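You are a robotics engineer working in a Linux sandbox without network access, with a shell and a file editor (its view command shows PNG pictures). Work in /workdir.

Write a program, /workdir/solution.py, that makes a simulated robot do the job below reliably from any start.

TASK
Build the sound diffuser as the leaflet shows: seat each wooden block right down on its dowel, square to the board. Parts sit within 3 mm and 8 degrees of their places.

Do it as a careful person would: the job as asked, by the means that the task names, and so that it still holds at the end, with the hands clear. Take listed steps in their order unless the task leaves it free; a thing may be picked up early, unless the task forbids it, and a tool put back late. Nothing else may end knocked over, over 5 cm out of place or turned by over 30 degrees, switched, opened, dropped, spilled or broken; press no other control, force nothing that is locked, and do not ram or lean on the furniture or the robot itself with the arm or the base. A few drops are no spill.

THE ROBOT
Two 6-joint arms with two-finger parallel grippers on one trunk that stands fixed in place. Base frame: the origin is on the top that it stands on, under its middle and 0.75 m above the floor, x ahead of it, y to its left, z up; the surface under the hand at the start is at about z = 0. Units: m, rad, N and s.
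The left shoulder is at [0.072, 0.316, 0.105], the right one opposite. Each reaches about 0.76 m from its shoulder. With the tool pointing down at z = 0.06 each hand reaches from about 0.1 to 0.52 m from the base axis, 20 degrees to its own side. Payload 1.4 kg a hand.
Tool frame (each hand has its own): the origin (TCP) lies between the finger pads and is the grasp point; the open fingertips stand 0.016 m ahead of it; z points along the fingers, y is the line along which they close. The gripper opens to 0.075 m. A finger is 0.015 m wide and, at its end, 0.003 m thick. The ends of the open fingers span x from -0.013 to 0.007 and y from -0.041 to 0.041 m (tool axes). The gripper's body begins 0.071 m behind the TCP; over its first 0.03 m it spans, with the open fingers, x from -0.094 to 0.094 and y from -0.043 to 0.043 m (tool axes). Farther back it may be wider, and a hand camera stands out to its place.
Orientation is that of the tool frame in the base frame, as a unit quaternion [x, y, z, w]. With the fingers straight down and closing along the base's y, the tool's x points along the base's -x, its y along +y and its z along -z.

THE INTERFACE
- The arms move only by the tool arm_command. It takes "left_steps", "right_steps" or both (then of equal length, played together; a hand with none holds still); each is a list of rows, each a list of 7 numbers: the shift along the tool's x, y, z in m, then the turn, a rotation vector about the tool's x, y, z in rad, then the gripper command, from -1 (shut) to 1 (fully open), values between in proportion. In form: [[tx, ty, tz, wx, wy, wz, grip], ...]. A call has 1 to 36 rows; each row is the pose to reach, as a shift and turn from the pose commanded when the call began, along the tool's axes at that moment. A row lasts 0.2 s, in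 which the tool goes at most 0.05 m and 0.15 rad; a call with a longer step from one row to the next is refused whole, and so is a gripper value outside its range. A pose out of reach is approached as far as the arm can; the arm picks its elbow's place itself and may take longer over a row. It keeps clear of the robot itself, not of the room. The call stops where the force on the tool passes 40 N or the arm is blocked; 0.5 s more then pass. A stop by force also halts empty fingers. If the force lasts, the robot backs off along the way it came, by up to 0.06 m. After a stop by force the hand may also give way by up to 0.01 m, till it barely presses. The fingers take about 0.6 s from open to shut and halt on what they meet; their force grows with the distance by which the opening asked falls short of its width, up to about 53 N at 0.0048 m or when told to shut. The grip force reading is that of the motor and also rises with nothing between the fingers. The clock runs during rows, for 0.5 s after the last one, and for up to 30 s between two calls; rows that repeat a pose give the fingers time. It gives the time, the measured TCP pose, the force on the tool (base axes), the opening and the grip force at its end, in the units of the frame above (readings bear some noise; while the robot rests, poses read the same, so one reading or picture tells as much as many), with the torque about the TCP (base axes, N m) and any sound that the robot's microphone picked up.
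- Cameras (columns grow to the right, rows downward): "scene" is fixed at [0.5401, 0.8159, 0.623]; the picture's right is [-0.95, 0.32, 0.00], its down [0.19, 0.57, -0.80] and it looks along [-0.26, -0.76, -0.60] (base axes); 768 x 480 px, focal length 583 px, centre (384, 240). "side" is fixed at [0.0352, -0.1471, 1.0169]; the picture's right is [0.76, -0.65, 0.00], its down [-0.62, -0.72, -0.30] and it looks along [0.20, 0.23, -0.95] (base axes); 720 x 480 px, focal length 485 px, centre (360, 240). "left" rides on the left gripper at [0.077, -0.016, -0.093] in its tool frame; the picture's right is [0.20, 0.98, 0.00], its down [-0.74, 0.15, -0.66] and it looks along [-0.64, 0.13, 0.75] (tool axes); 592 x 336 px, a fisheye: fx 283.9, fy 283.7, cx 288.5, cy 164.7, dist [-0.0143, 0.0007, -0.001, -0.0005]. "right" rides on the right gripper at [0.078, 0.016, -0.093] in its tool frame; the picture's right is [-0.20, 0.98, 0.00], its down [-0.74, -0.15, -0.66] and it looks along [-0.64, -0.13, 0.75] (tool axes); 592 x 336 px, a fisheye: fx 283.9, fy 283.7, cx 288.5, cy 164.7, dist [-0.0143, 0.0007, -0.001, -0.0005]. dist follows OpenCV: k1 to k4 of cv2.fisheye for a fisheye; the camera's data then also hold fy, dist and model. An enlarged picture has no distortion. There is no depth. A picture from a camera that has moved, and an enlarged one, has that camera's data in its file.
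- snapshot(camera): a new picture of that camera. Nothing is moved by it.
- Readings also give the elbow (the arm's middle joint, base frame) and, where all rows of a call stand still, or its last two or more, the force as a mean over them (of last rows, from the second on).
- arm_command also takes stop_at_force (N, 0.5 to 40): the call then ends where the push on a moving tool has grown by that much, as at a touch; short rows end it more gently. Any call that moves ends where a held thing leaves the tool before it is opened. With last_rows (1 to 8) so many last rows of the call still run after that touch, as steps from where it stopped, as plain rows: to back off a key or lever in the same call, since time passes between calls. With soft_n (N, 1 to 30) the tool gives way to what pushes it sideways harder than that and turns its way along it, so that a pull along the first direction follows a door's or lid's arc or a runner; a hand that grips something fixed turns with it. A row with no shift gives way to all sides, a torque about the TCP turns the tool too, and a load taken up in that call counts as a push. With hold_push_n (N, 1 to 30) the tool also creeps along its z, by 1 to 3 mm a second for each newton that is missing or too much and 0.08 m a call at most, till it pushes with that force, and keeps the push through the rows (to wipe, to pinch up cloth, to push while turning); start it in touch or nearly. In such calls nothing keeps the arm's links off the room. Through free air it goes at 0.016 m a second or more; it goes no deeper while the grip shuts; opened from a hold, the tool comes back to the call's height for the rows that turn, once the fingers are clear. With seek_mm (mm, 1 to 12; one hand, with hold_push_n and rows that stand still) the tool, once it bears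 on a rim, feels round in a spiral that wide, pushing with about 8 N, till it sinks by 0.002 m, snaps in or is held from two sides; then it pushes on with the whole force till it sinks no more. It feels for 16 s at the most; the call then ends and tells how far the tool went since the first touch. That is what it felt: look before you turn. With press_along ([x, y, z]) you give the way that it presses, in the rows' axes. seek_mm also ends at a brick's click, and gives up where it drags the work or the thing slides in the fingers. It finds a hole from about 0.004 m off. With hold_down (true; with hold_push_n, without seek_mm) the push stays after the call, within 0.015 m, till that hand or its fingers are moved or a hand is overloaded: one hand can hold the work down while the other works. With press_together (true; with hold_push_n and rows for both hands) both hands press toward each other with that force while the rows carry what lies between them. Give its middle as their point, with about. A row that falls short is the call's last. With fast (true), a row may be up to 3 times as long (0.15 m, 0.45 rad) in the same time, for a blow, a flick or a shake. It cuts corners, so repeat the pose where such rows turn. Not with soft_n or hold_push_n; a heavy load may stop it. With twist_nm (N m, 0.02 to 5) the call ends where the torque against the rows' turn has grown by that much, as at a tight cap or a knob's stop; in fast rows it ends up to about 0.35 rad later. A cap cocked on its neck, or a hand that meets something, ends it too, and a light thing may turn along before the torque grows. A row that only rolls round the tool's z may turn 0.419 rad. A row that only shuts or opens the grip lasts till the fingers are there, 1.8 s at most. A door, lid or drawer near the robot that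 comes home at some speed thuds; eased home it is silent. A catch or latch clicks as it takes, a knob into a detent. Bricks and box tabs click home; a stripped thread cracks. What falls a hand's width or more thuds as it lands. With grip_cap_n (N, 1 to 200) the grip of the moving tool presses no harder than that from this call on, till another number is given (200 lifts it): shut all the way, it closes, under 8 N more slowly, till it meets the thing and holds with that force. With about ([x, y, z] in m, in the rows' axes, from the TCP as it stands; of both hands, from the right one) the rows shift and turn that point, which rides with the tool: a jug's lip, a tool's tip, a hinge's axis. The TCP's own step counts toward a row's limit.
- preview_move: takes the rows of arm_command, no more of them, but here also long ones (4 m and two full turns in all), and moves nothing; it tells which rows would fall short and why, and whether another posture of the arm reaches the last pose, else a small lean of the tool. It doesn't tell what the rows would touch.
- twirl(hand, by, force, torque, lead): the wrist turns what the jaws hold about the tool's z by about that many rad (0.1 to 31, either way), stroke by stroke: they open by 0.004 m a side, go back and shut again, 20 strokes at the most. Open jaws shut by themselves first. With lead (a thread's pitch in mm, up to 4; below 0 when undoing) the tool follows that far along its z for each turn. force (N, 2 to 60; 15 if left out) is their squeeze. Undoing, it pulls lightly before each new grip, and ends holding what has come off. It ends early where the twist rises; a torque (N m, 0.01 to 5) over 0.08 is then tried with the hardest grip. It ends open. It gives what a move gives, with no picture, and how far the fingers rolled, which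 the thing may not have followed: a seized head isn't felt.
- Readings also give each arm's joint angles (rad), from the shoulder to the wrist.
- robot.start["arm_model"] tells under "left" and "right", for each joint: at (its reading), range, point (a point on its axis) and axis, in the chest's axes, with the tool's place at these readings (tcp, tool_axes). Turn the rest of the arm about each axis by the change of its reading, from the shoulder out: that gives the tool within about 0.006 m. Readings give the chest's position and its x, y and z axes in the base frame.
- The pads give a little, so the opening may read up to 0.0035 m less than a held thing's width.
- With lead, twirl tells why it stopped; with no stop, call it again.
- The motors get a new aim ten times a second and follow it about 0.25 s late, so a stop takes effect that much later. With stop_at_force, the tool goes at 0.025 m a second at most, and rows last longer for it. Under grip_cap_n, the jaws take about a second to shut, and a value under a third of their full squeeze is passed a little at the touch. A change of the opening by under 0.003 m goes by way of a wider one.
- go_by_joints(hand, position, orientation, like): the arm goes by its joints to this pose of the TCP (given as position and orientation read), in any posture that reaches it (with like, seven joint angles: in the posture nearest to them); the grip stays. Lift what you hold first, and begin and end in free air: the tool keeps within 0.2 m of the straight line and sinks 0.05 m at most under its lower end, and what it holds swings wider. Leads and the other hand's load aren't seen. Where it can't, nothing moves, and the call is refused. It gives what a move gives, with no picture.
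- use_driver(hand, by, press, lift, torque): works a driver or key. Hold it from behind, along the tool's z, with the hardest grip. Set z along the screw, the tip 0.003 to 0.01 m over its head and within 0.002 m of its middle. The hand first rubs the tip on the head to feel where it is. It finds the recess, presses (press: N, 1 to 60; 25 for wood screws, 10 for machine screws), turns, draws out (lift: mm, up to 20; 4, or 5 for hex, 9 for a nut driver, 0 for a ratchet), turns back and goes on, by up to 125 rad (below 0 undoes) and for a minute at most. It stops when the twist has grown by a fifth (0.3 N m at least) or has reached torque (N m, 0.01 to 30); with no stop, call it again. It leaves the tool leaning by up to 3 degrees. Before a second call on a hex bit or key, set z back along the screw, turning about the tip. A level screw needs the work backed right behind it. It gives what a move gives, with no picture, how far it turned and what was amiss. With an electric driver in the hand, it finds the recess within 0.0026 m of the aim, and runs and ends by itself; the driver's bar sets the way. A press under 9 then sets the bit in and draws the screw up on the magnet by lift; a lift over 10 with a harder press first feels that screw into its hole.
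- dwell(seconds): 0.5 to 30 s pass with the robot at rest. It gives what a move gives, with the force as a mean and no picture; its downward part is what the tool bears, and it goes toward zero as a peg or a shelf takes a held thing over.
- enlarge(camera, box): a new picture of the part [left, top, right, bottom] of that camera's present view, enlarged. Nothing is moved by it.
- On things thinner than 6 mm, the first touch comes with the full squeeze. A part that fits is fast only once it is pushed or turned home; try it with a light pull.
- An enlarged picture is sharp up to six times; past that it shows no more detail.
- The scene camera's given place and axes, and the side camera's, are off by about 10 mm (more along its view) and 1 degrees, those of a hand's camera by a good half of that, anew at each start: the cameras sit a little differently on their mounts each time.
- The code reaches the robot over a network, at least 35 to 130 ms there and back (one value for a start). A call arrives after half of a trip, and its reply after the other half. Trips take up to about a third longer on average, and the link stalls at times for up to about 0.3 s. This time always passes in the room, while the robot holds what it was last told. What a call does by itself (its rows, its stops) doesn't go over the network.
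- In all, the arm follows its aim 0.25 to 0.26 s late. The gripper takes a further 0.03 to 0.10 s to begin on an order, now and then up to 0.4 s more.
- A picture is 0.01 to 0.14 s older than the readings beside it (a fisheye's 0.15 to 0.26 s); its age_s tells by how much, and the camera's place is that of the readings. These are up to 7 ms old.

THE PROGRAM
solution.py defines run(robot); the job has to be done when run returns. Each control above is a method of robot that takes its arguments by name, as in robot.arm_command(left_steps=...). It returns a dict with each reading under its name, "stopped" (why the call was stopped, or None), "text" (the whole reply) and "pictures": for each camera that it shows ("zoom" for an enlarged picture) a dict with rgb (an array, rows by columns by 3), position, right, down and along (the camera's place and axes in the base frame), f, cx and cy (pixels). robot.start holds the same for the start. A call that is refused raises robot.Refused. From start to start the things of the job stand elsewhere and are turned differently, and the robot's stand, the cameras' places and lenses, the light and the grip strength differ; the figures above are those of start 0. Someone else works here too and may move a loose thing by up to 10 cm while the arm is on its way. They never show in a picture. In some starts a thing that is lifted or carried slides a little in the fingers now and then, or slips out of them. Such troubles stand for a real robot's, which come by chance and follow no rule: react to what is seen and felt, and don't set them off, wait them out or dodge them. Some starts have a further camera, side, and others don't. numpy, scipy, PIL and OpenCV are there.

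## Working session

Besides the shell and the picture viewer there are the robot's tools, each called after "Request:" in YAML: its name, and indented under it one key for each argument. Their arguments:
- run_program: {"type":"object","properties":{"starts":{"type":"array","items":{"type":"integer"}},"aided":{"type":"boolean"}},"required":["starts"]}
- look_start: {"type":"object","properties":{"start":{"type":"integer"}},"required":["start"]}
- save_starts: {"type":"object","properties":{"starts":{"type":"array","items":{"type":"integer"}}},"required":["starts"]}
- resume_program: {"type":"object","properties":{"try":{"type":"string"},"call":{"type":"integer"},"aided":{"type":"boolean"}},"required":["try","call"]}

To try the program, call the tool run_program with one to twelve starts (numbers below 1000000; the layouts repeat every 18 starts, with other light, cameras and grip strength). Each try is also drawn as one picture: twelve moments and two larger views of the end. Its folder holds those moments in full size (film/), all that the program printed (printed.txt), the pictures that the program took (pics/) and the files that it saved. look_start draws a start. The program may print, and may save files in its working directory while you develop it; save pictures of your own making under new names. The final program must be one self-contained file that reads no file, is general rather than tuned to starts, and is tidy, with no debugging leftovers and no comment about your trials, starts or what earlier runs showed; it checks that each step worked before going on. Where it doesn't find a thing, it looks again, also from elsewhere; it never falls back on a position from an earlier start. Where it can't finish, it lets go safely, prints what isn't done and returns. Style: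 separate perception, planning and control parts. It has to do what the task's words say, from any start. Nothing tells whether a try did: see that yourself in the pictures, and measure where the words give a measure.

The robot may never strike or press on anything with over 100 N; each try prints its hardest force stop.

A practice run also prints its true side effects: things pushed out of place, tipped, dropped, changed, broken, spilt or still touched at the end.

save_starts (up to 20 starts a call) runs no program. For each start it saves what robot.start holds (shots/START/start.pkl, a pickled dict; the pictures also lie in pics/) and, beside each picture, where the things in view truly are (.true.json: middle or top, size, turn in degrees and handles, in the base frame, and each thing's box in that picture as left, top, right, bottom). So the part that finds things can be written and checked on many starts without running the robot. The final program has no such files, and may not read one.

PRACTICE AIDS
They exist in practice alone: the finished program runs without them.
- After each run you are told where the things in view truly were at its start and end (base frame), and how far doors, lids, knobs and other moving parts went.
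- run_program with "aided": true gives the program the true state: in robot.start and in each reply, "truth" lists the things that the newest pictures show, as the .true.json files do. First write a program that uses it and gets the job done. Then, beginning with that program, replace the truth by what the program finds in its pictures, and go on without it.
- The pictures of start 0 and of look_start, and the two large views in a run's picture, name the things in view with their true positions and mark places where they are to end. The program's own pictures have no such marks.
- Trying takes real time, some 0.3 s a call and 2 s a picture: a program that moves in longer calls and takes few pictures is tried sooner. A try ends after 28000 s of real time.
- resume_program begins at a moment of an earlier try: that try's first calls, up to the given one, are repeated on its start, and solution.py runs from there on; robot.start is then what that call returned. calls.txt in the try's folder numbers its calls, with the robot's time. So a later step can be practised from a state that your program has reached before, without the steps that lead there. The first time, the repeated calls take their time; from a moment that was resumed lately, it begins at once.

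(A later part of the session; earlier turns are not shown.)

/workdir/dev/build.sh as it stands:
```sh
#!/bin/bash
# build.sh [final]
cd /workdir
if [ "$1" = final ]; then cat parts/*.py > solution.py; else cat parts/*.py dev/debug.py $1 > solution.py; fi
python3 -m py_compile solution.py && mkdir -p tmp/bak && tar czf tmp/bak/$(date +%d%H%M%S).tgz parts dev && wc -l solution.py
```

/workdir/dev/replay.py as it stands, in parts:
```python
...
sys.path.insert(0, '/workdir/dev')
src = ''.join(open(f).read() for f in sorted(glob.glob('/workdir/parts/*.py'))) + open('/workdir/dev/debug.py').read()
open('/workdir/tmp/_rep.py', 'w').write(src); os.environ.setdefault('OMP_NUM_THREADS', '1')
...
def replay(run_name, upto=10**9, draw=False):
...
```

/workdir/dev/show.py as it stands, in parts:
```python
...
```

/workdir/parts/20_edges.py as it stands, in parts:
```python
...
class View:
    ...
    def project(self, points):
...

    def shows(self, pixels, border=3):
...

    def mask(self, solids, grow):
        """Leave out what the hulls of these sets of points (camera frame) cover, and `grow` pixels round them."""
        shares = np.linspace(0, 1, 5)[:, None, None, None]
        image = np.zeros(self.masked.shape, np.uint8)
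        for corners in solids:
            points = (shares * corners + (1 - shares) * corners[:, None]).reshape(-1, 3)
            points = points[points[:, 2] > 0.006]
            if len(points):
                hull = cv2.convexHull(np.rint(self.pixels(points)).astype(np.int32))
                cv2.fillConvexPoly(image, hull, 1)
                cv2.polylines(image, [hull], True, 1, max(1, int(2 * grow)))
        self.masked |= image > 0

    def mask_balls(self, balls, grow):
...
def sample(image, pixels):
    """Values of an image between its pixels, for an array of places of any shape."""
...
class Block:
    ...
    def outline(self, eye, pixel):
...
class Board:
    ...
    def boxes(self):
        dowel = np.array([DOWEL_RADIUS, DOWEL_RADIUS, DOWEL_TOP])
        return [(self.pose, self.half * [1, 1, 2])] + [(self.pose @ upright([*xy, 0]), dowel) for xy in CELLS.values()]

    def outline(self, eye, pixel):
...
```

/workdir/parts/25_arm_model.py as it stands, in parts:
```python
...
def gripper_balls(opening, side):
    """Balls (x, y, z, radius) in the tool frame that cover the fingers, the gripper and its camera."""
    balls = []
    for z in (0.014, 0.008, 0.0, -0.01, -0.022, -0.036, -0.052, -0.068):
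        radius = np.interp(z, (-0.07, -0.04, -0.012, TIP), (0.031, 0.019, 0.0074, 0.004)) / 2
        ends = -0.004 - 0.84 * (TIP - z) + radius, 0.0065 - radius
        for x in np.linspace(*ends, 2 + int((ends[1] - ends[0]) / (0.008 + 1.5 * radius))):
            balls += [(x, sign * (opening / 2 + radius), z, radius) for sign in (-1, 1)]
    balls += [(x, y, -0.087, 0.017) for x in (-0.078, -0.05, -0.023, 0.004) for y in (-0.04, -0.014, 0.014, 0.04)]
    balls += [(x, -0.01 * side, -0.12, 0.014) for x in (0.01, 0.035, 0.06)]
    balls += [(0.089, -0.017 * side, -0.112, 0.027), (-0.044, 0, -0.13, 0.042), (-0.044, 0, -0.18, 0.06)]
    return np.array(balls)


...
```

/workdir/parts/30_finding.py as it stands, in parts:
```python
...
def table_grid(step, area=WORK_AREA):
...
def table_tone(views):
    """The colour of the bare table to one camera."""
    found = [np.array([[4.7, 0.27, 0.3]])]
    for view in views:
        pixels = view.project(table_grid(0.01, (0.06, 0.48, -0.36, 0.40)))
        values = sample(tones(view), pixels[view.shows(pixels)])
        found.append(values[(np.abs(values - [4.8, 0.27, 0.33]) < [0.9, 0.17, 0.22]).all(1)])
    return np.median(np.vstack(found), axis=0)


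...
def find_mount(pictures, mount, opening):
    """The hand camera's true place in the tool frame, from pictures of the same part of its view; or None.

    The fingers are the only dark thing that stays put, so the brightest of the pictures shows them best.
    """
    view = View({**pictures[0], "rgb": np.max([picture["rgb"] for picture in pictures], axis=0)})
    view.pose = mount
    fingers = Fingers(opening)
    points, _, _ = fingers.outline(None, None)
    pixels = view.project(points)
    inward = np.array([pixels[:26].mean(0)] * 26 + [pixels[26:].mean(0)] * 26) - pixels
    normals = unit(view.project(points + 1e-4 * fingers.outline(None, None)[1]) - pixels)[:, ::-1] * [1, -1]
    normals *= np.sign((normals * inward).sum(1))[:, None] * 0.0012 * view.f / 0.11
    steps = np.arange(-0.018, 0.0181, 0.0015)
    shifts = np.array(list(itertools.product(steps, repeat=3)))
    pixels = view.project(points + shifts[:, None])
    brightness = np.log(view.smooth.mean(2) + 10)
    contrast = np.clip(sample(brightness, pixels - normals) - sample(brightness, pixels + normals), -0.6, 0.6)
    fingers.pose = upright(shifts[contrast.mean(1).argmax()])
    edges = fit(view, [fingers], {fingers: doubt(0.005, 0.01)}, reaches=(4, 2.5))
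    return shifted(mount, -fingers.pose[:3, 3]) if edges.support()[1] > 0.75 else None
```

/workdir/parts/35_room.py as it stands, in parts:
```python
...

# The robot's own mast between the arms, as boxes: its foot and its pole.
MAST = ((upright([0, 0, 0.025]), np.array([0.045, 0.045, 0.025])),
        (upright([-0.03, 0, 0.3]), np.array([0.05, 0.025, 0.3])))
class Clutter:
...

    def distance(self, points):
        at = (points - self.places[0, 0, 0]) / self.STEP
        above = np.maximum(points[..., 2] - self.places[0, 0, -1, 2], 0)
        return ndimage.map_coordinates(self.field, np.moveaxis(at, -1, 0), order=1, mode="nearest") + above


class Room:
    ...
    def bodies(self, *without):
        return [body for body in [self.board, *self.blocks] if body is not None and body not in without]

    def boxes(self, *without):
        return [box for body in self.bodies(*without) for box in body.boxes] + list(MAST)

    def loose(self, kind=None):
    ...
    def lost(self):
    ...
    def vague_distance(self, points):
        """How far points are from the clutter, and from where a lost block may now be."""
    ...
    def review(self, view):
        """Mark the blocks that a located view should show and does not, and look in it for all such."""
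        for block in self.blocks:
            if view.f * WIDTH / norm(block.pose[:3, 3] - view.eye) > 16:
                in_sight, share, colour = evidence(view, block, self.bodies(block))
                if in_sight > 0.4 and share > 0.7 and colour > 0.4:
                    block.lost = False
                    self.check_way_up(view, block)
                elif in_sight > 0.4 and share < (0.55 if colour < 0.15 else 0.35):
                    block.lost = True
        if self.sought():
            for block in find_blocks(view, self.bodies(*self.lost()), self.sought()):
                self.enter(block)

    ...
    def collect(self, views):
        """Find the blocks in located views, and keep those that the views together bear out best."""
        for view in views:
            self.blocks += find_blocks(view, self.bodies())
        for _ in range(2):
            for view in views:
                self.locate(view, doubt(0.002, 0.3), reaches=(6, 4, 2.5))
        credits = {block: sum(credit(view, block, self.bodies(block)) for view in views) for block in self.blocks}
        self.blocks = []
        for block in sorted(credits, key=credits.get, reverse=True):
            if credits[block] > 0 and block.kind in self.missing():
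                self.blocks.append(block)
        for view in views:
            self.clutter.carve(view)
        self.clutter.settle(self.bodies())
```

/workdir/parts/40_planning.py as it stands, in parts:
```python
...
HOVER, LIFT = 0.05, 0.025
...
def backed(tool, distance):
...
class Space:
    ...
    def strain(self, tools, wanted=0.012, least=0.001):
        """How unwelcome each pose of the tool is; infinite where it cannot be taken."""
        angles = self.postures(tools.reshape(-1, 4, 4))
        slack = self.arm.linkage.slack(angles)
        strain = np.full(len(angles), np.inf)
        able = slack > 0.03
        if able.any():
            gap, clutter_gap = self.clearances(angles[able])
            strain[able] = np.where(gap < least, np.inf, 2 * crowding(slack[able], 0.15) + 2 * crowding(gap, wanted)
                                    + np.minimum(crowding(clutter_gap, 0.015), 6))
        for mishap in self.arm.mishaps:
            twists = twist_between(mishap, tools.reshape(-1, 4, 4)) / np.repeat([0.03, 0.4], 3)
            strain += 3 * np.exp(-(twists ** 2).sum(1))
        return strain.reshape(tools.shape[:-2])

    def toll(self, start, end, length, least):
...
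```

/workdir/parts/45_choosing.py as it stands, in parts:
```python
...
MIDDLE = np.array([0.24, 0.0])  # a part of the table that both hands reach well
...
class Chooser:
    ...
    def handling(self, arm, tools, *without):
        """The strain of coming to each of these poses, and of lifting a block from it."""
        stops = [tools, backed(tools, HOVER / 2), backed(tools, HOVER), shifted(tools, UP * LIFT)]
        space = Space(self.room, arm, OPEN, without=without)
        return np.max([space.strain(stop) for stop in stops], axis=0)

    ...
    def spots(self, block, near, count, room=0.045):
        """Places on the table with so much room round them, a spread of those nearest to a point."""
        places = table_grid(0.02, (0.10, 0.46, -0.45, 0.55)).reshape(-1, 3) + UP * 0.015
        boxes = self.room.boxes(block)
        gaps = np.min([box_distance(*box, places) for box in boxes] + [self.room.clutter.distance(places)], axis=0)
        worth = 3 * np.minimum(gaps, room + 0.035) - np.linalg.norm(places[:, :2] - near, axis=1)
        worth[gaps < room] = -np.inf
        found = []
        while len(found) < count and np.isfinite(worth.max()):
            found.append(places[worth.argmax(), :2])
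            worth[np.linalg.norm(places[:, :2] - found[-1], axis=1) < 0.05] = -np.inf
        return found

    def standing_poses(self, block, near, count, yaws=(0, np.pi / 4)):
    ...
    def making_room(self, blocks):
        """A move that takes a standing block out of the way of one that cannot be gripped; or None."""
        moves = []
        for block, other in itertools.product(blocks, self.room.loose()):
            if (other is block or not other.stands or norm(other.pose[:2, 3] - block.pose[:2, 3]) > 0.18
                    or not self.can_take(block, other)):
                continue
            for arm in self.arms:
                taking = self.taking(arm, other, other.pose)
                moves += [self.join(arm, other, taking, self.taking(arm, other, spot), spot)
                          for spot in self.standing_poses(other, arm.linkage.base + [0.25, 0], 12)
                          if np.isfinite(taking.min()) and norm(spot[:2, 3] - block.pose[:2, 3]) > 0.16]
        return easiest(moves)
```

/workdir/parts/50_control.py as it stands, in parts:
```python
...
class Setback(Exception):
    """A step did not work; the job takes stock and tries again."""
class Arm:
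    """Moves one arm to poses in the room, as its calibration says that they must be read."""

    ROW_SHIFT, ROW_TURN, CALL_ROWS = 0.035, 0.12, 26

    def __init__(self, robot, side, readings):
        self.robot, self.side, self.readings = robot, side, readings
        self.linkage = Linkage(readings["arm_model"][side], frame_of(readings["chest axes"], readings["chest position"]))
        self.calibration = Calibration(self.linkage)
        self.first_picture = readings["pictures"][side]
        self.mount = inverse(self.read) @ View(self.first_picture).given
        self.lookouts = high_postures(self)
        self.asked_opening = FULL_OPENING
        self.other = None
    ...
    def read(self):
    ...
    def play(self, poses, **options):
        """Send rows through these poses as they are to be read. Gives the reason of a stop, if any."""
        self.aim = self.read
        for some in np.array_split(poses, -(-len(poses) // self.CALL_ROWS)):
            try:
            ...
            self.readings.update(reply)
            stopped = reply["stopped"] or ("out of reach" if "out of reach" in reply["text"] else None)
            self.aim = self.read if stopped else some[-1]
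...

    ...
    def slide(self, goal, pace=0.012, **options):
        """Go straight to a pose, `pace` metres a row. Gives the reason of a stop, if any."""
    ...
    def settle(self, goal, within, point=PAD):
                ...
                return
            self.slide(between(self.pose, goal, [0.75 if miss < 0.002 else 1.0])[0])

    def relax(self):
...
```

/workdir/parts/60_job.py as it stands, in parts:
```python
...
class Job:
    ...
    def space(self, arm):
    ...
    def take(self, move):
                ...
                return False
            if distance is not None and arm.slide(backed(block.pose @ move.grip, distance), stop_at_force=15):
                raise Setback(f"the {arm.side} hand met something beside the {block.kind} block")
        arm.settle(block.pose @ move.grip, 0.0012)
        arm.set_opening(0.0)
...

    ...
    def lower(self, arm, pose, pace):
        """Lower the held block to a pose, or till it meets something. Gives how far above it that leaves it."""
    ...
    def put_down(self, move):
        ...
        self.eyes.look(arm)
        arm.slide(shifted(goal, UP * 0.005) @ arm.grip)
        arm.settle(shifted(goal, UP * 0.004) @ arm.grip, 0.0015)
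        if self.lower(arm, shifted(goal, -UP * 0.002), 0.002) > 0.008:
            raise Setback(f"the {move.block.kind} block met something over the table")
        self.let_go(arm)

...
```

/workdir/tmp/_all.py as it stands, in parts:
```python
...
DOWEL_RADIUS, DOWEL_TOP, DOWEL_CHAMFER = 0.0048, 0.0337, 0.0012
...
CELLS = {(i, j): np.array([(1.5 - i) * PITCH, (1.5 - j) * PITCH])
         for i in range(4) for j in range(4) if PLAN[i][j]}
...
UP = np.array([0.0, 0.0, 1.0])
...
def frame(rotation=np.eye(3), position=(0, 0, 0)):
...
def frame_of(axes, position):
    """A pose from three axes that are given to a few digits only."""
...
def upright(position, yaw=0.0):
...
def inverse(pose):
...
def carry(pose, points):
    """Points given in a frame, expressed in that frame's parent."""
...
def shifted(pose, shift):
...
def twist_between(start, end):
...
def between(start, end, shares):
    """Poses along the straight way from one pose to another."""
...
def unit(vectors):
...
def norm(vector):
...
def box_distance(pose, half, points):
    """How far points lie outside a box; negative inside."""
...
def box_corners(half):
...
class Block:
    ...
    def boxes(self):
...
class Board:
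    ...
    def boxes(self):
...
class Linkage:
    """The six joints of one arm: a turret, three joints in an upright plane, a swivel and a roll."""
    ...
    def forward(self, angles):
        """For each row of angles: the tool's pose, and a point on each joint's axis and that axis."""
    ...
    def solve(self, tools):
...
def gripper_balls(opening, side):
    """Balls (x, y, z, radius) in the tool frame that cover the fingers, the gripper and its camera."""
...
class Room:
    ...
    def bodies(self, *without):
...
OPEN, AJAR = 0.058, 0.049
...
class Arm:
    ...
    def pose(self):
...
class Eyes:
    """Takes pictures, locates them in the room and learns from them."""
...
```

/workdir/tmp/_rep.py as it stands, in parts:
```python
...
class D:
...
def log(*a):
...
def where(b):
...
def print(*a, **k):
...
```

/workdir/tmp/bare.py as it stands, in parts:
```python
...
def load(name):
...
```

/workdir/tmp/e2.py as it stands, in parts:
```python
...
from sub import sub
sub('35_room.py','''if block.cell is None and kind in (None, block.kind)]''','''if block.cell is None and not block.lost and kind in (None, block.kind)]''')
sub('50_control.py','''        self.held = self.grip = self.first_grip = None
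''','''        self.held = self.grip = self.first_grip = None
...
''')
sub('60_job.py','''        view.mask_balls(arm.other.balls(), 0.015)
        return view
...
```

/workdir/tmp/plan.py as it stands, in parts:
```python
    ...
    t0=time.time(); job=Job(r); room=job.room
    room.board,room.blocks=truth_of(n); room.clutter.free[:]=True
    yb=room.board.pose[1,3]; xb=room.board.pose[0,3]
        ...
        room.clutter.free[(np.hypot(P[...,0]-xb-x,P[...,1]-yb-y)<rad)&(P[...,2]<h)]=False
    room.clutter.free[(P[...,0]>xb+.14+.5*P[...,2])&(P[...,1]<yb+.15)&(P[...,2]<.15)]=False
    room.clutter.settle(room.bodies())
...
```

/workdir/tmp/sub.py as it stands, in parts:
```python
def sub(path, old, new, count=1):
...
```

```bash
cd /workdir && python3 - <<'E'
import sys; sys.path.insert(0,'/workdir/dev')
from lib import *
start,rec=pickle.load(open('runs/013_start32/rec.pkl','rb'))
L=Linkage(start['arm_model']['left'],frame_of(start['chest axes'],start['chest position']))
for n in (421,423,424):
    r=rec[n-1][2]; T=frame(Rotation.from_quat(r['left_orientation']).as_matrix(),r['left_position'])
    print(n,rec[n-1][0],T[:3]); print(L.forward(L.solve(T))[1][0])
b=gripper_balls(.04,1); b=b[b[:,3]>.02]; print(np.column_stack([carry(T,b[:,:3]),b[:,3]]), r['left_torque'],r['left_force'])
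print(rec[88][2]['text'][:400])
E
python3 dev/show.py 013_start32 422 431 -s .6
```

```text
421 arm_command [[ 0.716 -0.09   0.692  0.094]
 [-0.048 -0.996 -0.08   0.143]
 [ 0.696  0.024 -0.717  0.082]]
[[ 0.06   0.3    0.064]
 [ 0.048  0.284  0.105]
 [ 0.06   0.3    0.368]
 [-0.074  0.132  0.236]
 [-0.075  0.131  0.152]
 [-0.028  0.156  0.145]]
423 arm_command [[ 0.689 -0.108  0.716  0.096]
 [-0.076 -0.994 -0.076  0.145]
 [ 0.72  -0.002 -0.694  0.072]]
[[ 0.06   0.3    0.064]
 [ 0.047  0.285  0.105]
 [ 0.052  0.29   0.369]
 [-0.077  0.133  0.22 ]
 [-0.076  0.134  0.136]
 [-0.029  0.158  0.131]]
424 arm_command [[ 0.682 -0.109  0.723  0.095]
 [-0.089 -0.994 -0.067  0.144]
 [ 0.726 -0.019 -0.688  0.073]]
[[ 0.06   0.3    0.064]
 [ 0.047  0.285  0.105]
 [ 0.05   0.287  0.369]
 [-0.079  0.13   0.219]
 [-0.077  0.133  0.136]
 [-0.03   0.157  0.132]]
[[ 0.077  0.161  0.215  0.027]
 [-0.029  0.157  0.131  0.042]
 [-0.065  0.16   0.165  0.06 ]] [0.8, 1.52, 0.91] [-7.9, -4.4, 16.1]
time: 204.9
left_position: [0.1829, 0.4578, 0.2502]
left_orientation: [-0.418, 0.858, 0.127, 0.27]
left_force: [0.9, -0.2, 0.5]
left_torque: [0.02, 0.0, 0.03]
left_grip_width: 0.0493
left_grip_force: 0.1
left_joint angles: [-0.918, -0.522, 0.0, 1.751, 1.306, 1.557, -0.009]
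left_elbow: [-0.0081, 0.211, 0.334]
right_position: [0.1664, 0.2663, 0.0515]
right_orientation: [0.743, -0.584, -0.259, -0.199
2
```

View /workdir/tmp/a.png

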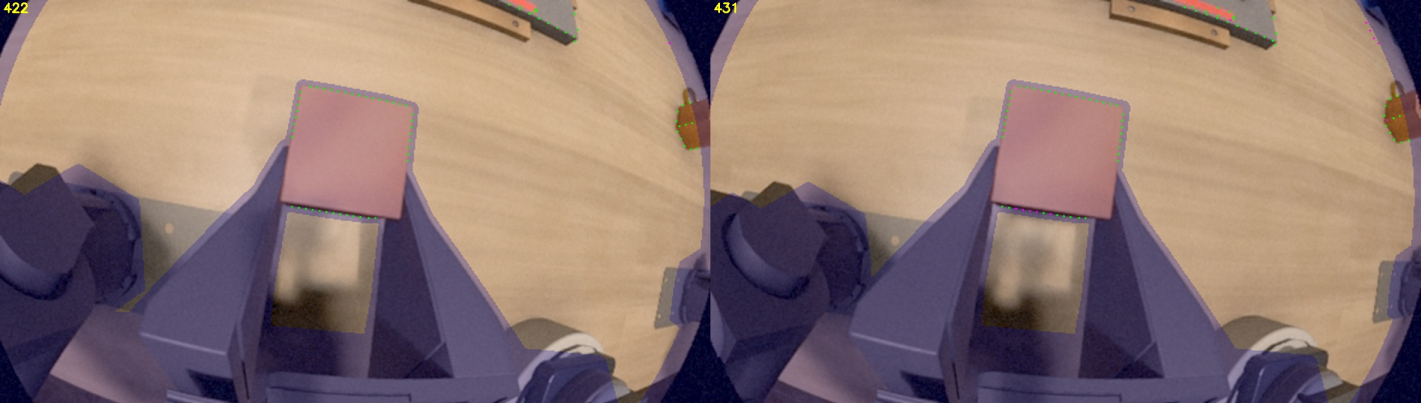

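```bash
cd /workdir && grep -v "way up\|load \|look . ok moved [^a-z]*$" runs/013_start30/log.txt | awk -F'[][ ]' '$2>=600 && $2<=860' | grep -v "look " | cut -c1-200 | awk '!s[substr($0,index($0,"]"),60)]++' | head -50
```

```text
[613 1152s] --- seat [array([-12. , -12. ,  35.7]), array([-4. , -4. , 20.7]), array([ 0. ,  0. , 20.7])]
[615 1155s]    truth long wooden block [355. -54. 171.] yaw 64.0 tilt 10
[616 1156s]    truth long wooden block [370. -90.  20.] yaw 43.0 tilt 90
[616 1156s] @@@ DROPPED long from [339.1 -17.4 229.3] tilt 15
[616 1156s] !!! injected drop
[629 1180s] find_fallen long 5 views 2s (array([369.3, -84.9,  20. ]), [0.55, -0.83, -0.0], 'rests', True, [-0.0, -0.0, np.float64(0.7), np.float64(0.58), np.float64(0.54)], [0.0, 0.0, 0.0, 0.0, 0.0])
[629 1180s] find_fallen longest 5 views 6s None
[629 1180s] === TAKE right long [347.1 -51.6  20. ] [ 31.7 -47.7  33.6] tilt 90 FALLEN z [0.55, -0.83, -0.0] goal z [-0.87, -0.5, 0.0] to [180. -50.] strain 9.6 heading 30
[636 1206s]    cmd r 5 [ 1.7  0.2 26.5 -0.1  0.1  0.2] {'stop_at_force': 15} F [-3.2 -2.3 -0.5] w 58.2 stopped in row 4 (right hand): the force on the tool changed by as much as was asked; the command
[636 1206s] !!! the right hand met something beside the long block
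[637 1207s] === TAKE right long [347.2 -52.2  20. ] [ 31.5 -47.9  33.4] tilt 90 FALLEN z [0.55, -0.84, -0.0] goal z [-0.5, 0.87, 0.0] to [ 300. -110.] strain 6.6 heading -60
[643 1216s]    cmd r 5 [ 0.9 -0.7 28.7 -0.1 -0.1 -0.1] {'stop_at_force': 15} F [2.6 2.3 1.9] w 58.2 stopped in row 4 (right hand): the force on the tool changed by as much as was asked; the commanded 
[644 1218s] === TAKE right long [346.9 -52.   20. ] [ 31.6 -47.8  33.5] tilt 90 FALLEN z [0.55, -0.83, -0.0] goal z [-0.5, 0.87, 0.0] to [ 300. -110.] strain 9.6 heading -60
[650 1227s]    cmd r 5 [ 1.6 -0.6 28.3  0.1  0.1  0. ] {'stop_at_force': 15} F [-2.9 -3.3  0.6] w 58.2 stopped in row 4 (right hand): the force on the tool changed by as much as was asked; the command
[651 1229s] === TAKE right long [347.  -52.1  20. ] [ 31.5 -47.8  33.4] tilt 90 FALLEN z [0.55, -0.83, -0.0] goal z [-0.5, 0.87, 0.0] to [ 300. -110.] strain 12.5 heading -60
[657 1238s]    cmd r 5 [ 0.7 -0.5 27.9  0.1 -0.1 -0. ] {'stop_at_force': 15} F [-4.1 -3.6  0.5] w 58.2 stopped in row 4 (right hand): the force on the tool changed by as much as was asked; the command
[664 1249s]    cmd r 5 [ 1.1  0.  30.2 -0.3  0.1 -0.1] {'stop_at_force': 15} F [-3.6 -3.5  0.4] w 58.2 stopped in row 4 (right hand): the force on the tool changed by as much as was asked; the command
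[665 1250s] === TAKE right long [346.9 -52.1  20. ] [ 31.6 -47.8  33.5] tilt 90 FALLEN z [0.55, -0.83, -0.0] goal z [-0.5, 0.87, 0.0] to [ 300. -110.] strain 18.6 heading -60
[671 1260s]    cmd r 5 [ 1.7  0.  29.6 -0.1  0.1  0.1] {'stop_at_force': 15} F [-0.6 -1.7  1. ] w 58.2 stopped in row 4 (right hand): the force on the tool changed by as much as was asked; the command
[678 1271s]    cmd r 5 [ 1.5 -1.1 28.3  0.   0.   0.2] {'stop_at_force': 15} F [-4.5 -4.5 -1.4] w 58.2 stopped in row 4 (right hand): the force on the tool changed by as much as was asked; the command
[685 1282s]    cmd r 5 [ 1.6 -0.8 28.1  0.2  0.1  0.2] {'stop_at_force': 15} F [-3.5 -2.7  1.5] w 58.2 stopped in row 4 (right hand): the force on the tool changed by as much as was asked; the command
[686 1284s] === TAKE right long [346.9 -52.2  20. ] [ 31.5 -47.9  33.3] tilt 90 FALLEN z [0.55, -0.84, -0.0] goal z [-0.5, 0.87, 0.0] to [ 300. -110.] strain 27.6 heading -60
[692 1293s]    cmd r 5 [ 0.1 -1.3 30.   0.1 -0.3 -0.1] {'stop_at_force': 15} F [-2.4 -3.1  1. ] w 58.0 stopped in row 4 (right hand): the force on the tool changed by as much as was asked; the command
[693 1295s] === TAKE right longest [428.4 -85.6   0. ] [  0.    0.  -24.6] tilt 18  to [ 320. -310.] strain 0.0 heading 0
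[705 1319s]    truth longest wooden block [ 319. -313.   77.] yaw 0.0 tilt 1
[712 1328s]    truth longest wooden block [ 316. -390.   28.] yaw -11.0 tilt 92
[713 1328s]    truth longest wooden block [ 313. -388.   22.] yaw -19.0 tilt 90
[725 1345s] find_fallen longest 4 views 3s None
[738 1378s] find_fallen longest 6 views 5s None
[755 1421s] find_fallen longest 5 views 2s (array([ 313. , -384.9,   20. ]), [0.3, 0.95, 0.0], 'rests', True, [np.float64(0.43), np.float64(-0.04), np.float64(-0.08), np.float64(0.29), -0.0], [0.0, 0.
[755 1421s] === TAKE right long [347.  -51.7  20. ] [ 31.5 -47.8  33.4] tilt 60 FALLEN z [0.55, -0.83, -0.0] goal z [0.0, 0.0, 1.0] to [300. -90.] strain 0.1 heading -0
[775 1459s] === TAKE left long@(2, 3) [ 1.   0.2 -0.1] [-0.4  0.2  6.2] tilt 38 FALLEN z [-0.01, 0.0, 1.0] goal z [0.0, 0.0, 1.0] to [400. -90.] strain 0.0 heading -0
[791 1493s]    truth long wooden block [401. -93.  66.] yaw -90.0 tilt 1
[799 1503s] === TAKE right longest [ 297.7 -437.1   20. ] [16.4 54.9 35.5] tilt 60 FALLEN z [0.29, 0.96, 0.0] goal z [0.0, 0.0, 1.0] to [ 280. -270.] strain 0.0 heading -30
[825 1555s]    cmd r 6 [ 7.3 -0.5  2.8 -0.1  0.8 -0.3] {'stop_at_force': 15} F [-1.3 -1.3  2.3] w 39.6 stopped in row 6 (right hand): the force on the tool changed by as much as was asked; the command
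[825 1555s] !!! the longest block met something over the table
[836 1568s] === TAKE left long [302.4 -87.4   0. ] [-0. -0.  0.] tilt 18  to (2, 3) strain 0.0 heading 0
[850 1596s] --- seat [array([ 12. , -12. ,  35.7]), array([ 4. , -4. , 20.7]), array([ 0. ,  0. , 20.7])]
[852 1600s]    truth long wooden block [350. -20. 159.] yaw -110.0 tilt 8
[853 1603s]    truth long wooden block [360.   4.  94.] yaw -90.0 tilt 0
```

```bash
cd /workdir && python3 dev/show.py 013_start30 f629_1 f629_3 633 635 -s .6
```

```text
4
```

View /workdir/tmp/a.png

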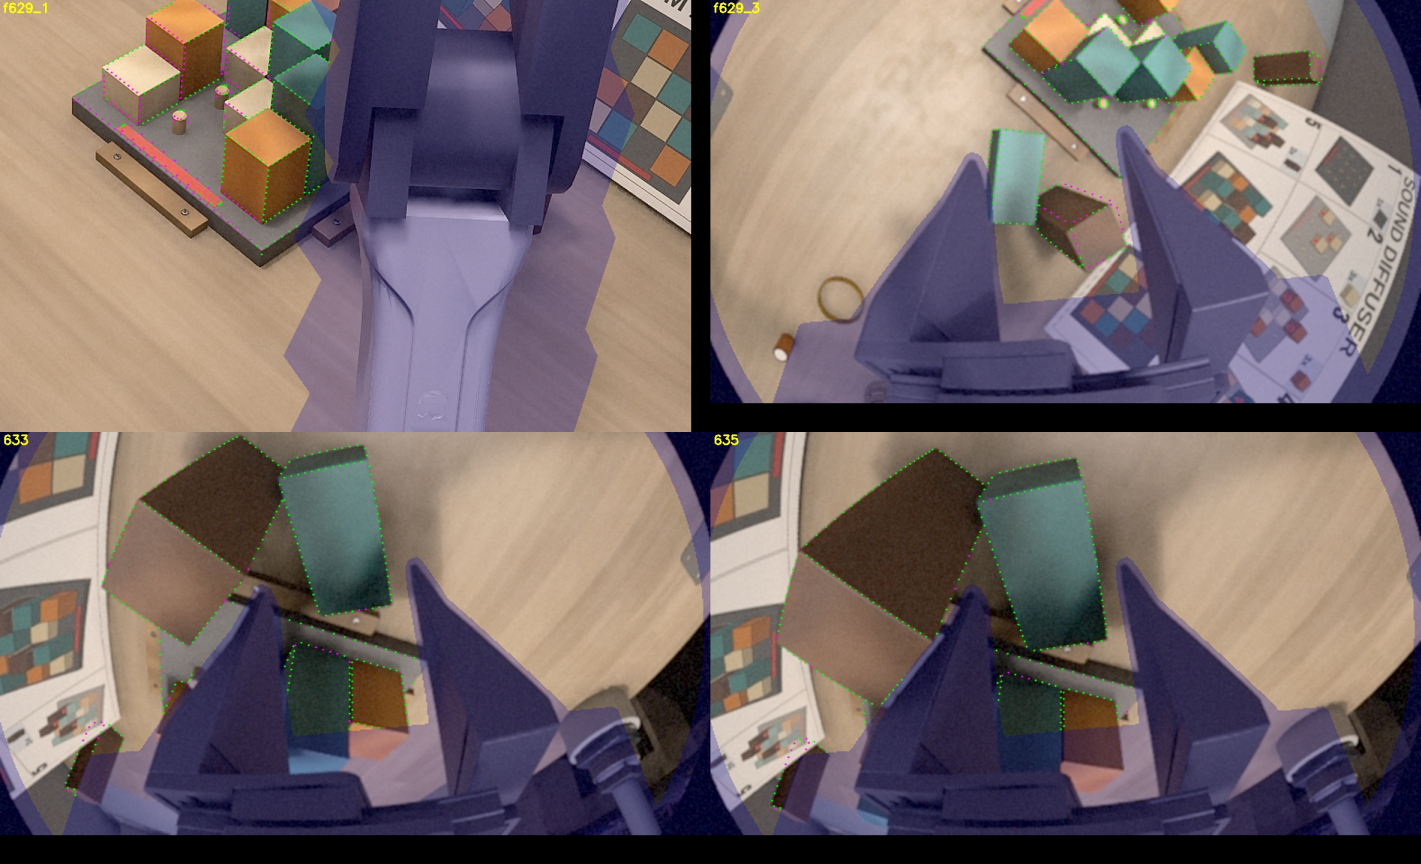

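```bash
cd /workdir && cat > tmp/r30.py <<'E'
import sys; sys.path.insert(0,'/workdir/dev')
from replay import *
job=replay('013_start30',636)
arm=job.arms[1]; room=job.room
out=sys.stdout.write
b=gripper_balls(OPEN,-1)
np.set_printoptions(precision=3)
for name,T in (('now',arm.pose),('goal',D.move.block.pose@D.move.grip)):
    out(f'{name} {T[:3]}\n')
    P=carry(T,b[:,:3])
    for body in room.bodies():
        g=box_distance(*body.boxes[0],P)-b[:,3]
        if g.min()<.015:
            sk=carry(inverse(T),body.skin) if hasattr(body,'kind') else np.zeros((1,3))
            near=sk[(np.linalg.norm(sk-b[g.argmin(),:3],axis=1)).argsort()[:2]]
            out(f'  {getattr(body,"kind","board")} {getattr(body,"cell","")} {g.min():.4f} {b[g.argmin()]} {near.tolist()}\n')
E
timeout 560 python3 tmp/r30.py
```

```text
now [[-0.513  0.787  0.343  0.179]
 [ 0.642  0.617 -0.454 -0.453]
 [-0.569 -0.013 -0.822  0.249]]
goal [[-0.672 -0.708  0.217  0.165]
 [-0.673  0.706  0.22   0.146]
 [-0.309  0.002 -0.951  0.027]]
```

```bash
cd /workdir && sed -i "s#open('/workdir/dev/debug.py').read()#open('/workdir/dev/debug.py').read() + (open(os.environ['EXTRA']).read() if 'EXTRA' in os.environ else '')#" dev/replay.py && EXTRA=tmp/drops.py timeout 570 python3 tmp/r30.py; tail -3 tmp/replay/013_start30/log.txt | cut -c1-200
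```

```text
138 injected drop
171 there is no free way for the left arm
293 injected drop
381 injected drop
507 injected drop
616 injected drop
636 the right hand met something beside the long block
now [[ 0.549 -0.836  0.006  0.37 ]
 [-0.836 -0.549  0.027 -0.084]
 [-0.02  -0.02  -1.     0.047]]
  longest None 0.0040 [-0.005 -0.041 -0.052  0.012] [[0.0056092669601290335, -0.05286214461051897, -0.05702178467376622], [0.0059518150402103065, -0.05252078509052355, -0.0395284678215812]]
  long (2, 3) 0.0091 [-0.059 -0.044 -0.068  0.015] [[-0.07390190013004014, -0.04610867989815659, -0.04871328561978174], [-0.08512877920563258, -0.029557532479216442, -0.04884253475336756]]
  long None 0.0068 [-0.004  0.031  0.014  0.002] [[0.0012237061293211005, 0.022089453806598408, 0.006627136222350345], [0.001615184124855451, 0.02247957485699345, 0.026619498527617046]]
goal [[ 0.55  -0.835 -0.     0.37 ]
 [-0.835 -0.55   0.    -0.086]
 [-0.     0.    -1.     0.036]]
  longest None 0.0013 [-0.009 -0.044 -0.068  0.015] [[0.00475176274433492, -0.053688370811955266, -0.06900078163171794], [0.004751767574708354, -0.05368836720243758, -0.05150078163171903]]
  long (2, 3) 0.0017 [-0.059 -0.044 -0.068  0.015] [[-0.07491758443866273, -0.04719860955761601, -0.06212006564509002], [-0.07492939025146272, -0.04717506675428723, -0.0421200829861177]]
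  long None 0.0090 [-0.004 -0.031  0.014  0.002] [[-0.0010000000000000564, -0.01999999999999985, 0.015999999999999924], [-0.020999999999999963, -0.019999999999999907, 0.015999999999999927]]
[636 1206s] END long@(2, 3) [-0.  -0.1  0.1] [ 0.1  0.  -0.9] 
[636 1206s] END long [347.2 -52.2  20. ] [ 31.5 -47.9  33.4] 
[636 1206s] real time 204 cpu 204
```

```bash
cd /workdir && cat > tmp/e1.py <<'E'
import sys; sys.path.insert(0,'/workdir/tmp')
from sub import sub
# views
sub('20_edges.py','''    def mask(self, solids, grow):
        """Leave out what the hulls of these sets of points (camera frame) cover, and `grow` pixels round them."""
''','''    def cover(self, solids, grow):
        """A picture of what the hulls of these sets of points (camera frame) cover, and `grow` pixels round them."""
''')
sub('20_edges.py','''        self.masked |= image > 0
''','''        return image

    def mask(self, solids, grow):
        self.masked |= self.cover(solids, grow) > 0
''')
sub('20_edges.py','''        dowel = np.array([DOWEL_RADIUS, DOWEL_RADIUS, DOWEL_TOP])
        return [(self.pose, self.half * [1, 1, 2])] + [(self.pose @ upright([*xy, 0]), dowel) for xy in CELLS.values()]
''','''        """The slab, the cleats that hold it at the middle of each side, and the dowels."""
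        slab, dowel = self.half * [1, 1, 2], np.array([DOWEL_RADIUS, DOWEL_RADIUS, DOWEL_TOP])
        cleats = [np.array([0.116, 0.052, 0.011]), np.array([0.052, 0.116, 0.011])]
        return ([(self.pose, half) for half in (slab, *cleats)]
                + [(self.pose @ upright([*xy, 0]), dowel) for xy in CELLS.values()])
''')
# room
s=open('/workdir/parts/35_room.py').read()
a=s.index("# The robot's own mast"); b=s.index("    def distance(self, points):")
s=s[:a]+'''# The robot's own body between the arms, as boxes: the trunk, and the foot and the pole of its mast.
TRUNK = ((upright([-0.1, 0, 0.04]), np.array([0.11, 0.25, 0.05])),
         (upright([0, 0, 0.025]), np.array([0.045, 0.045, 0.025])),
         (upright([-0.03, 0, 0.3]), np.array([0.05, 0.025, 0.3])))


class Clutter:
    """Whatever else stands on the table: the space behind which too few pictures show the bare table."""

    STEP, HEIGHT = 0.01, 0.155

    def __init__(self):
        self.places = table_grid(self.STEP)[:, :, None] + np.outer(np.arange(0, self.HEIGHT + 0.06, self.STEP), UP)
        self.free = self.places[..., 2] > self.HEIGHT
        self.field = None
        self.settle([])

    def carve(self, views, bodies):
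        looks, clear = np.zeros((2, *self.free.shape))
        solids = [carry(pose, box_corners(half)) for pose, half in (body.boxes[0] for body in bodies)]
        for view in views:
            rough = cv2.morphologyEx(np.log(view.smooth + 15), cv2.MORPH_GRADIENT, np.ones((3, 3))).max(2) > 0.22
            bare = cv2.erode(view.colours["table"] * ~rough, np.ones((2, 2)))
            pixels = view.project(self.places)
            shown = view.shows(pixels, 1) & (sample(view.cover(map(view.local, solids), 2), pixels) == 0)
            looks += shown
            clear += shown & (sample(bare, pixels) > 127)
        self.free |= (clear > 0.3 * looks) | (clear > 3) & (self.places[..., 2] > 0)
        self.settle(bodies)

    def settle(self, bodies):
        """Leave out the known bodies, specks and what would float, and measure the distances to the rest."""
        for body in bodies:
            self.free |= (box_distance(*body.boxes[0], self.places[:, :, 1]) < body.surround)[..., None]
        heights = np.logical_and.accumulate(~self.free, axis=2).sum(2)
        patches = ndimage.label(heights, np.ones((3, 3)))[0]
        heights = ndimage.grey_closing(heights * (np.bincount(patches.ravel()) > 3)[patches], 3)
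        standing = np.arange(self.free.shape[2]) < heights[..., None]
        self.field = (ndimage.distance_transform_edt(~standing) - ndimage.distance_transform_edt(standing)) * self.STEP

'''+s[b:]
open('/workdir/parts/35_room.py','w').write(s)
sub('35_room.py','''        return [body for body in [self.board, *self.blocks] if body is not None and body not in without]

    def boxes(self, *without):
        return [box for body in self.bodies(*without) for box in body.boxes] + list(MAST)
''','''        """The board and the blocks whose places are known."""
        blocks = [block for block in self.blocks if not block.lost and block not in without]
        return blocks if self.board is None else [self.board, *blocks]

    def boxes(self, *without):
        return [box for body in self.bodies(*without) + self.lost() for box in body.boxes] + list(TRUNK)
''')
sub('35_room.py','self.bodies(*self.lost())','self.bodies()',0)
sub('35_room.py','''        for view in views:
            self.clutter.carve(view)
        self.clutter.settle(self.bodies())''','''        self.clutter.carve(views, self.bodies())''')
# gripper corner
sub('25_arm_model.py','''            balls += [(x, sign * (opening / 2 + radius), z, radius) for sign in (-1, 1)]
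''','''            balls += [(x, sign * (opening / 2 + radius), z, radius) for sign in (-1, 1)]
        if radius > 0.005:  # the finger's outer ridge
            balls += [(0.002, sign * (opening / 2 + 2 * radius - 0.004), z, 0.004) for sign in (-1, 1)]
''')
# mishaps
sub('40_planning.py','''        for mishap in self.arm.mishaps:
            twists = twist_between(mishap, tools.reshape(-1, 4, 4)) / np.repeat([0.03, 0.4], 3)
            strain += 3 * np.exp(-(twists ** 2).sum(1))
        return strain.reshape(tools.shape[:-2])
''','''        blame = np.zeros(len(angles))
        for mishap in self.arm.mishaps:
            twists = twist_between(mishap, tools.reshape(-1, 4, 4)) / np.repeat([0.03, 0.4], 3)
            blame += np.exp(-(twists ** 2).sum(1))
        return np.where(blame > 1.5, np.inf, strain + 3 * blame).reshape(tools.shape[:-2])
''')
sub('45_choosing.py','''        places = table_grid(0.02, (0.10, 0.46, -0.45, 0.55)).reshape(-1, 3) + UP * 0.015
        boxes = self.room.boxes(block)
        gaps = np.min([box_distance(*box, places) for box in boxes] + [self.room.clutter.distance(places)], axis=0)
''','''        places = table_grid(0.02, (0.14, 0.46, -0.45, 0.55)).reshape(-1, 3) + UP * 0.01
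        gaps = np.min([box_distance(*box, places) for box in self.room.boxes(block)]
                      + [self.room.vague_distance(places) - 0.015], axis=0)
''')
sub('45_choosing.py','''self.standing_poses(other, arm.linkage.base + [0.25, 0], 12)''','''self.standing_poses(other, MIDDLE, 12)''')
sub('45_choosing.py','''        return np.max([space.strain(stop) for stop in stops], axis=0)''','''        return np.max([space.strain(stop, least=0.002) for stop in stops], axis=0)''')
# control
sub('50_control.py','''            self.slide(between(self.pose, goal, [0.75 if miss < 0.002 else 1.0])[0])
''','''            stopped = self.slide(between(self.pose, goal, [0.75 if miss < 0.002 else 1.0])[0])
            if stopped == self.OUT_OF_REACH:
                return
            if stopped:
                raise Setback(f"the {self.side} hand met something: {stopped}")
''')
sub('50_control.py','''    ROW_SHIFT, ROW_TURN, CALL_ROWS = 0.035, 0.12, 26
''','''    ROW_SHIFT, ROW_TURN, CALL_ROWS = 0.035, 0.12, 26
    OUT_OF_REACH = "out of reach"
''')
sub('50_control.py','''("out of reach" if "out of reach" in reply["text"] else None)''','''(self.OUT_OF_REACH if self.OUT_OF_REACH in reply["text"] else None)''')
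sub('60_job.py','''            if distance is not None and arm.slide(backed(block.pose @ move.grip, distance), stop_at_force=15):
                raise Setback(f"the {arm.side} hand met something beside the {block.kind} block")
''','''            stopped = distance is not None and arm.slide(backed(block.pose @ move.grip, distance), stop_at_force=15)
            if stopped:
                raise Setback(f"the {arm.side} hand did not get to the {block.kind} block: {stopped}")
''')
sub('60_job.py','''        arm.slide(shifted(goal, UP * 0.005) @ arm.grip)
        arm.settle(shifted(goal, UP * 0.004) @ arm.grip, 0.0015)
        if self.lower(arm, shifted(goal, -UP * 0.002), 0.002) > 0.008:
            raise Setback(f"the {move.block.kind} block met something over the table")
''','''        for start, end, pace in (LIFT, 0.005, 0.005), (0.005, -0.002, 0.002):
            arm.settle(shifted(goal, UP * start) @ arm.grip, 0.002)
            if self.lower(arm, shifted(goal, UP * end), pace) > 0.007:
                raise Setback(f"the {move.block.kind} block did not get down to the table")
''')
# find_mount
sub('30_finding.py','''    points, _, _ = fingers.outline(None, None)
    pixels = view.project(points)
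    inward = np.array([pixels[:26].mean(0)] * 26 + [pixels[26:].mean(0)] * 26) - pixels
    normals = unit(view.project(points + 1e-4 * fingers.outline(None, None)[1]) - pixels)[:, ::-1] * [1, -1]
''','''    points, tangents, _ = fingers.outline(None, None)
    pixels = view.project(points)
    inward = np.vstack([finger.mean(0) - finger for finger in np.split(pixels, 2)])
    normals = unit(view.project(points + 1e-4 * tangents) - pixels)[:, ::-1] * [1, -1]
''')
E
python3 tmp/e1.py && sed -i "s/room.clutter.free\[:\]=True/room.clutter.free[:]=True/; s/room.clutter.free\[(P\[...,0\]>xb+.14+.5\*P\[...,2\])/room.clutter.free[(P[...,0]>xb+.15)/" tmp/plan.py && (OMP_NUM_THREADS=1 python3 tmp/plan.py 0 1 2 3 4 5 6 7 8 > tmp/p1.txt 2>&1 & OMP_NUM_THREADS=1 python3 tmp/plan.py 9 10 11 12 13 14 15 16 17 > tmp/p2.txt 2>&1; wait); cat tmp/p1.txt tmp/p2.txt
```

```text
0 13 4s gap 9 l-10:3.2/12 l18:0.1/23 l18:0.1/12 l18:0.0/12 l18:0.0/23 r18:0.0/12 l18:0.1/12 l10:0.5/12 l18:0.0/11 l18:0.0/23 l26:0.1/13 l18:0.3/23 l18:0.0/23 171
1 13 4s gap 12 l18:0.1/13 r18:0.1/12 r10:0.2/11 l26:0.1/13 r18:0.0/12 r18:0.0/11 l18:0.1/12 r18:0.0/12 r18:0.0/11 l18:0.0/12 l41:1.1/12 r18:0.3/12 l26:0.1/12 171
2 13 4s gap 9 r18:0.1/12 r18:0.1/11 r18:0.1/11 r26:0.1/11 l18:0.0/13 r18:0.0/12 l18:0.1/12 r18:0.0/13 r18:0.0/11 l18:0.0/12 l41:1.1/22 r18:0.3/11 l26:0.1/12 170
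3 13 4s gap 12 l18:0.1/12 r18:0.1/11 r47:2.1/22 l18:0.1/12 l18:0.0/23 r18:0.0/12 l18:0.0/13 l18:0.0/13 r18:0.0/11 l18:0.0/13 l26:0.1/13 r26:0.5/11 l18:0.0/12 170
4 13 5s gap 12 r18:0.1/13 l10:0.1/11 l18R:0.0/23 l0:0.6/11 l18:0.0/12 l18:0.0/22 r18:0.0/12 l18:0.0/13 l18:0.0/13 l18:0.0/12 r18:0.0/12 l26:0.1/13 r26:0.5/11 l18:0.0/12 171
5 13 4s gap 12 l18:0.1/11 r18:0.1/12 l-20:3.8/12 l18:0.0/12 l26:0.1/23 r26:0.4/12 l18:0.0/13 l18:0.0/13 l18:0.0/13 r18:0.0/13 l26:0.1/13 r26:0.5/12 l18:0.0/12 170
6 13 4s gap 12 l10:0.1/13 r18:0.1/11 l18:0.1/11 l18:0.0/12 l18:0.0/13 r18:0.0/12 l18:0.0/13 l18:0.0/13 l18:0.0/13 r18:0.0/12 l26:0.1/12 r26:0.5/11 l18:0.0/12 170
7 13 4s gap 11 l18:0.1/12 l10:0.1/23 l18:0.1/32 l18:0.0/12 l18:0.0/22 l18:0.0/11 l18:0.1/13 l18:0.0/12 l18:0.0/23 l18:0.0/23 l26:0.1/13 l18:0.3/23 l18:0.0/13 171
8 13 4s gap 11 l18:0.1/11 l18:0.1/12 l0:1.0/21 l26:0.5/12 l18:0.0/23 r26:0.1/12 l18:0.0/12 l18:0.0/15 r26:0.1/11 l18:0.0/13 l18:0.0/13 r34:1.0/11 l18:0.0/12 170
9 13 4s gap 10 l18:0.1/22 l26:0.6/22 l18:0.1/11 l18:0.0/12 l18:0.0/11 r18:0.0/11 l18:0.0/13 l18:0.0/13 l18:0.0/12 l18:0.0/12 l26:0.8/13 r34:0.9/11 l18:0.0/12 171
10 13 4s gap 10 l10:0.1/32 r18:0.1/12 l0:1.1/11 l18:0.0/12 l18:0.0/23 r18:0.0/13 l18:0.0/12 l18:0.0/13 l18:0.0/13 r18:0.0/12 l34:0.5/13 r26:0.5/11 l18:0.0/12 171
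11 13 4s gap 11 r47:2.3/12 r18:0.1/22 l18:0.1/11 l18:0.0/22 l0:0.8/13 r18:0.0/12 l18:0.0/13 l18:0.0/13 l18:0.0/23 r18:0.0/13 l26:0.1/13 r26:0.5/12 l18:0.0/12 171
12 13 4s gap 10 l0:1.0/12 r18:0.1/12 l18:0.1/22 l18:0.0/12 l18:0.0/23 r26:0.1/12 l18:0.0/13 l18:0.0/13 r18:0.0/11 l18:0.0/13 l34:0.5/13 r26:0.5/12 l18:0.0/12 172
13 13 4s gap 9 l18:0.1/12 r18:0.1/12 r18:0.8/22 l18:0.0/12 l18:0.0/13 r18:0.0/12 l18:0.0/12 l18:0.0/13 r18:0.0/11 l18:0.0/13 l26:0.1/13 r18:0.3/11 l18:0.1/13 172
14 13 4s gap 10 l26:0.2/12 r34:0.7/12 l18:0.1/12 l18:0.0/12 l18:0.0/33 r18:0.0/11 l18:0.0/12 l18:0.6/13 r18:0.0/11 l18:0.0/13 l26:0.1/13 r26:0.5/11 l18:0.0/12 171
15 13 4s gap 11 r18:0.1/13 r18:0.1/22 l18:0.1/13 r18:0.0/12 l18:0.0/13 r18:0.0/13 r26:0.1/11 r10:0.1/12 r18:0.0/23 r18:0.0/12 r41:1.2/13 r18:0.3/21 l34:1.2/12 171
16 13 4s gap 12 r26:0.2/12 r18:0.1/23 l10:0.5/13 l26:0.1/13 l18:0.0/23 r18:0.0/12 l18:0.0/13 l18:0.0/13 l18:0.0/12 l18:0.0/13 l26:0.1/13 r26:0.5/12 l18:0.0/12 171
17 13 4s gap 10 l26:0.4/13 r18:0.1/12 r26:0.6/22 r26:0.1/22 r18:0.0/12 l18:0.0/13 l18:0.1/12 r18:0.0/13 r18:0.0/12 l10:0.1/13 l41:1.1/13 r18:0.3/11 l26:0.1/12 170
```

```bash
cd /workdir && grep -ho "fixed \[.*\]" runs/*/log.txt | sort | uniq -c; cat > tmp/noside.py <<'E'

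_eyes_init = Eyes.__init__
def eyes_init(eyes, robot, room, arms):
    _eyes_init(eyes, robot, room, arms)
    if int(robot.start['pictures']['scene']['rgb'].sum()) % 2:
        eyes.fixed.pop('side', None); print('side camera hidden')
Eyes.__init__ = eyes_init
E
cat tmp/drops.py tmp/noside.py > tmp/both.py; sed -i "s/wrap(Room, 'check_way_up'.*/wrap(Room, 'check_way_up', lambda room, r, c, v, b: log('   way up', b.kind, '%.2f' % b.way_up, 'FLIPPED') if c[:3, 2] @ b.pose[:3, 2] < 0 else None, lambda room, v, b: b.pose)/" dev/debug.py; dev/build.sh tmp/both.py
```

```text
     11 fixed ['scene', 'side']
      2 fixed ['side', 'scene']
      5 fixed ['side']
2355 solution.py
```

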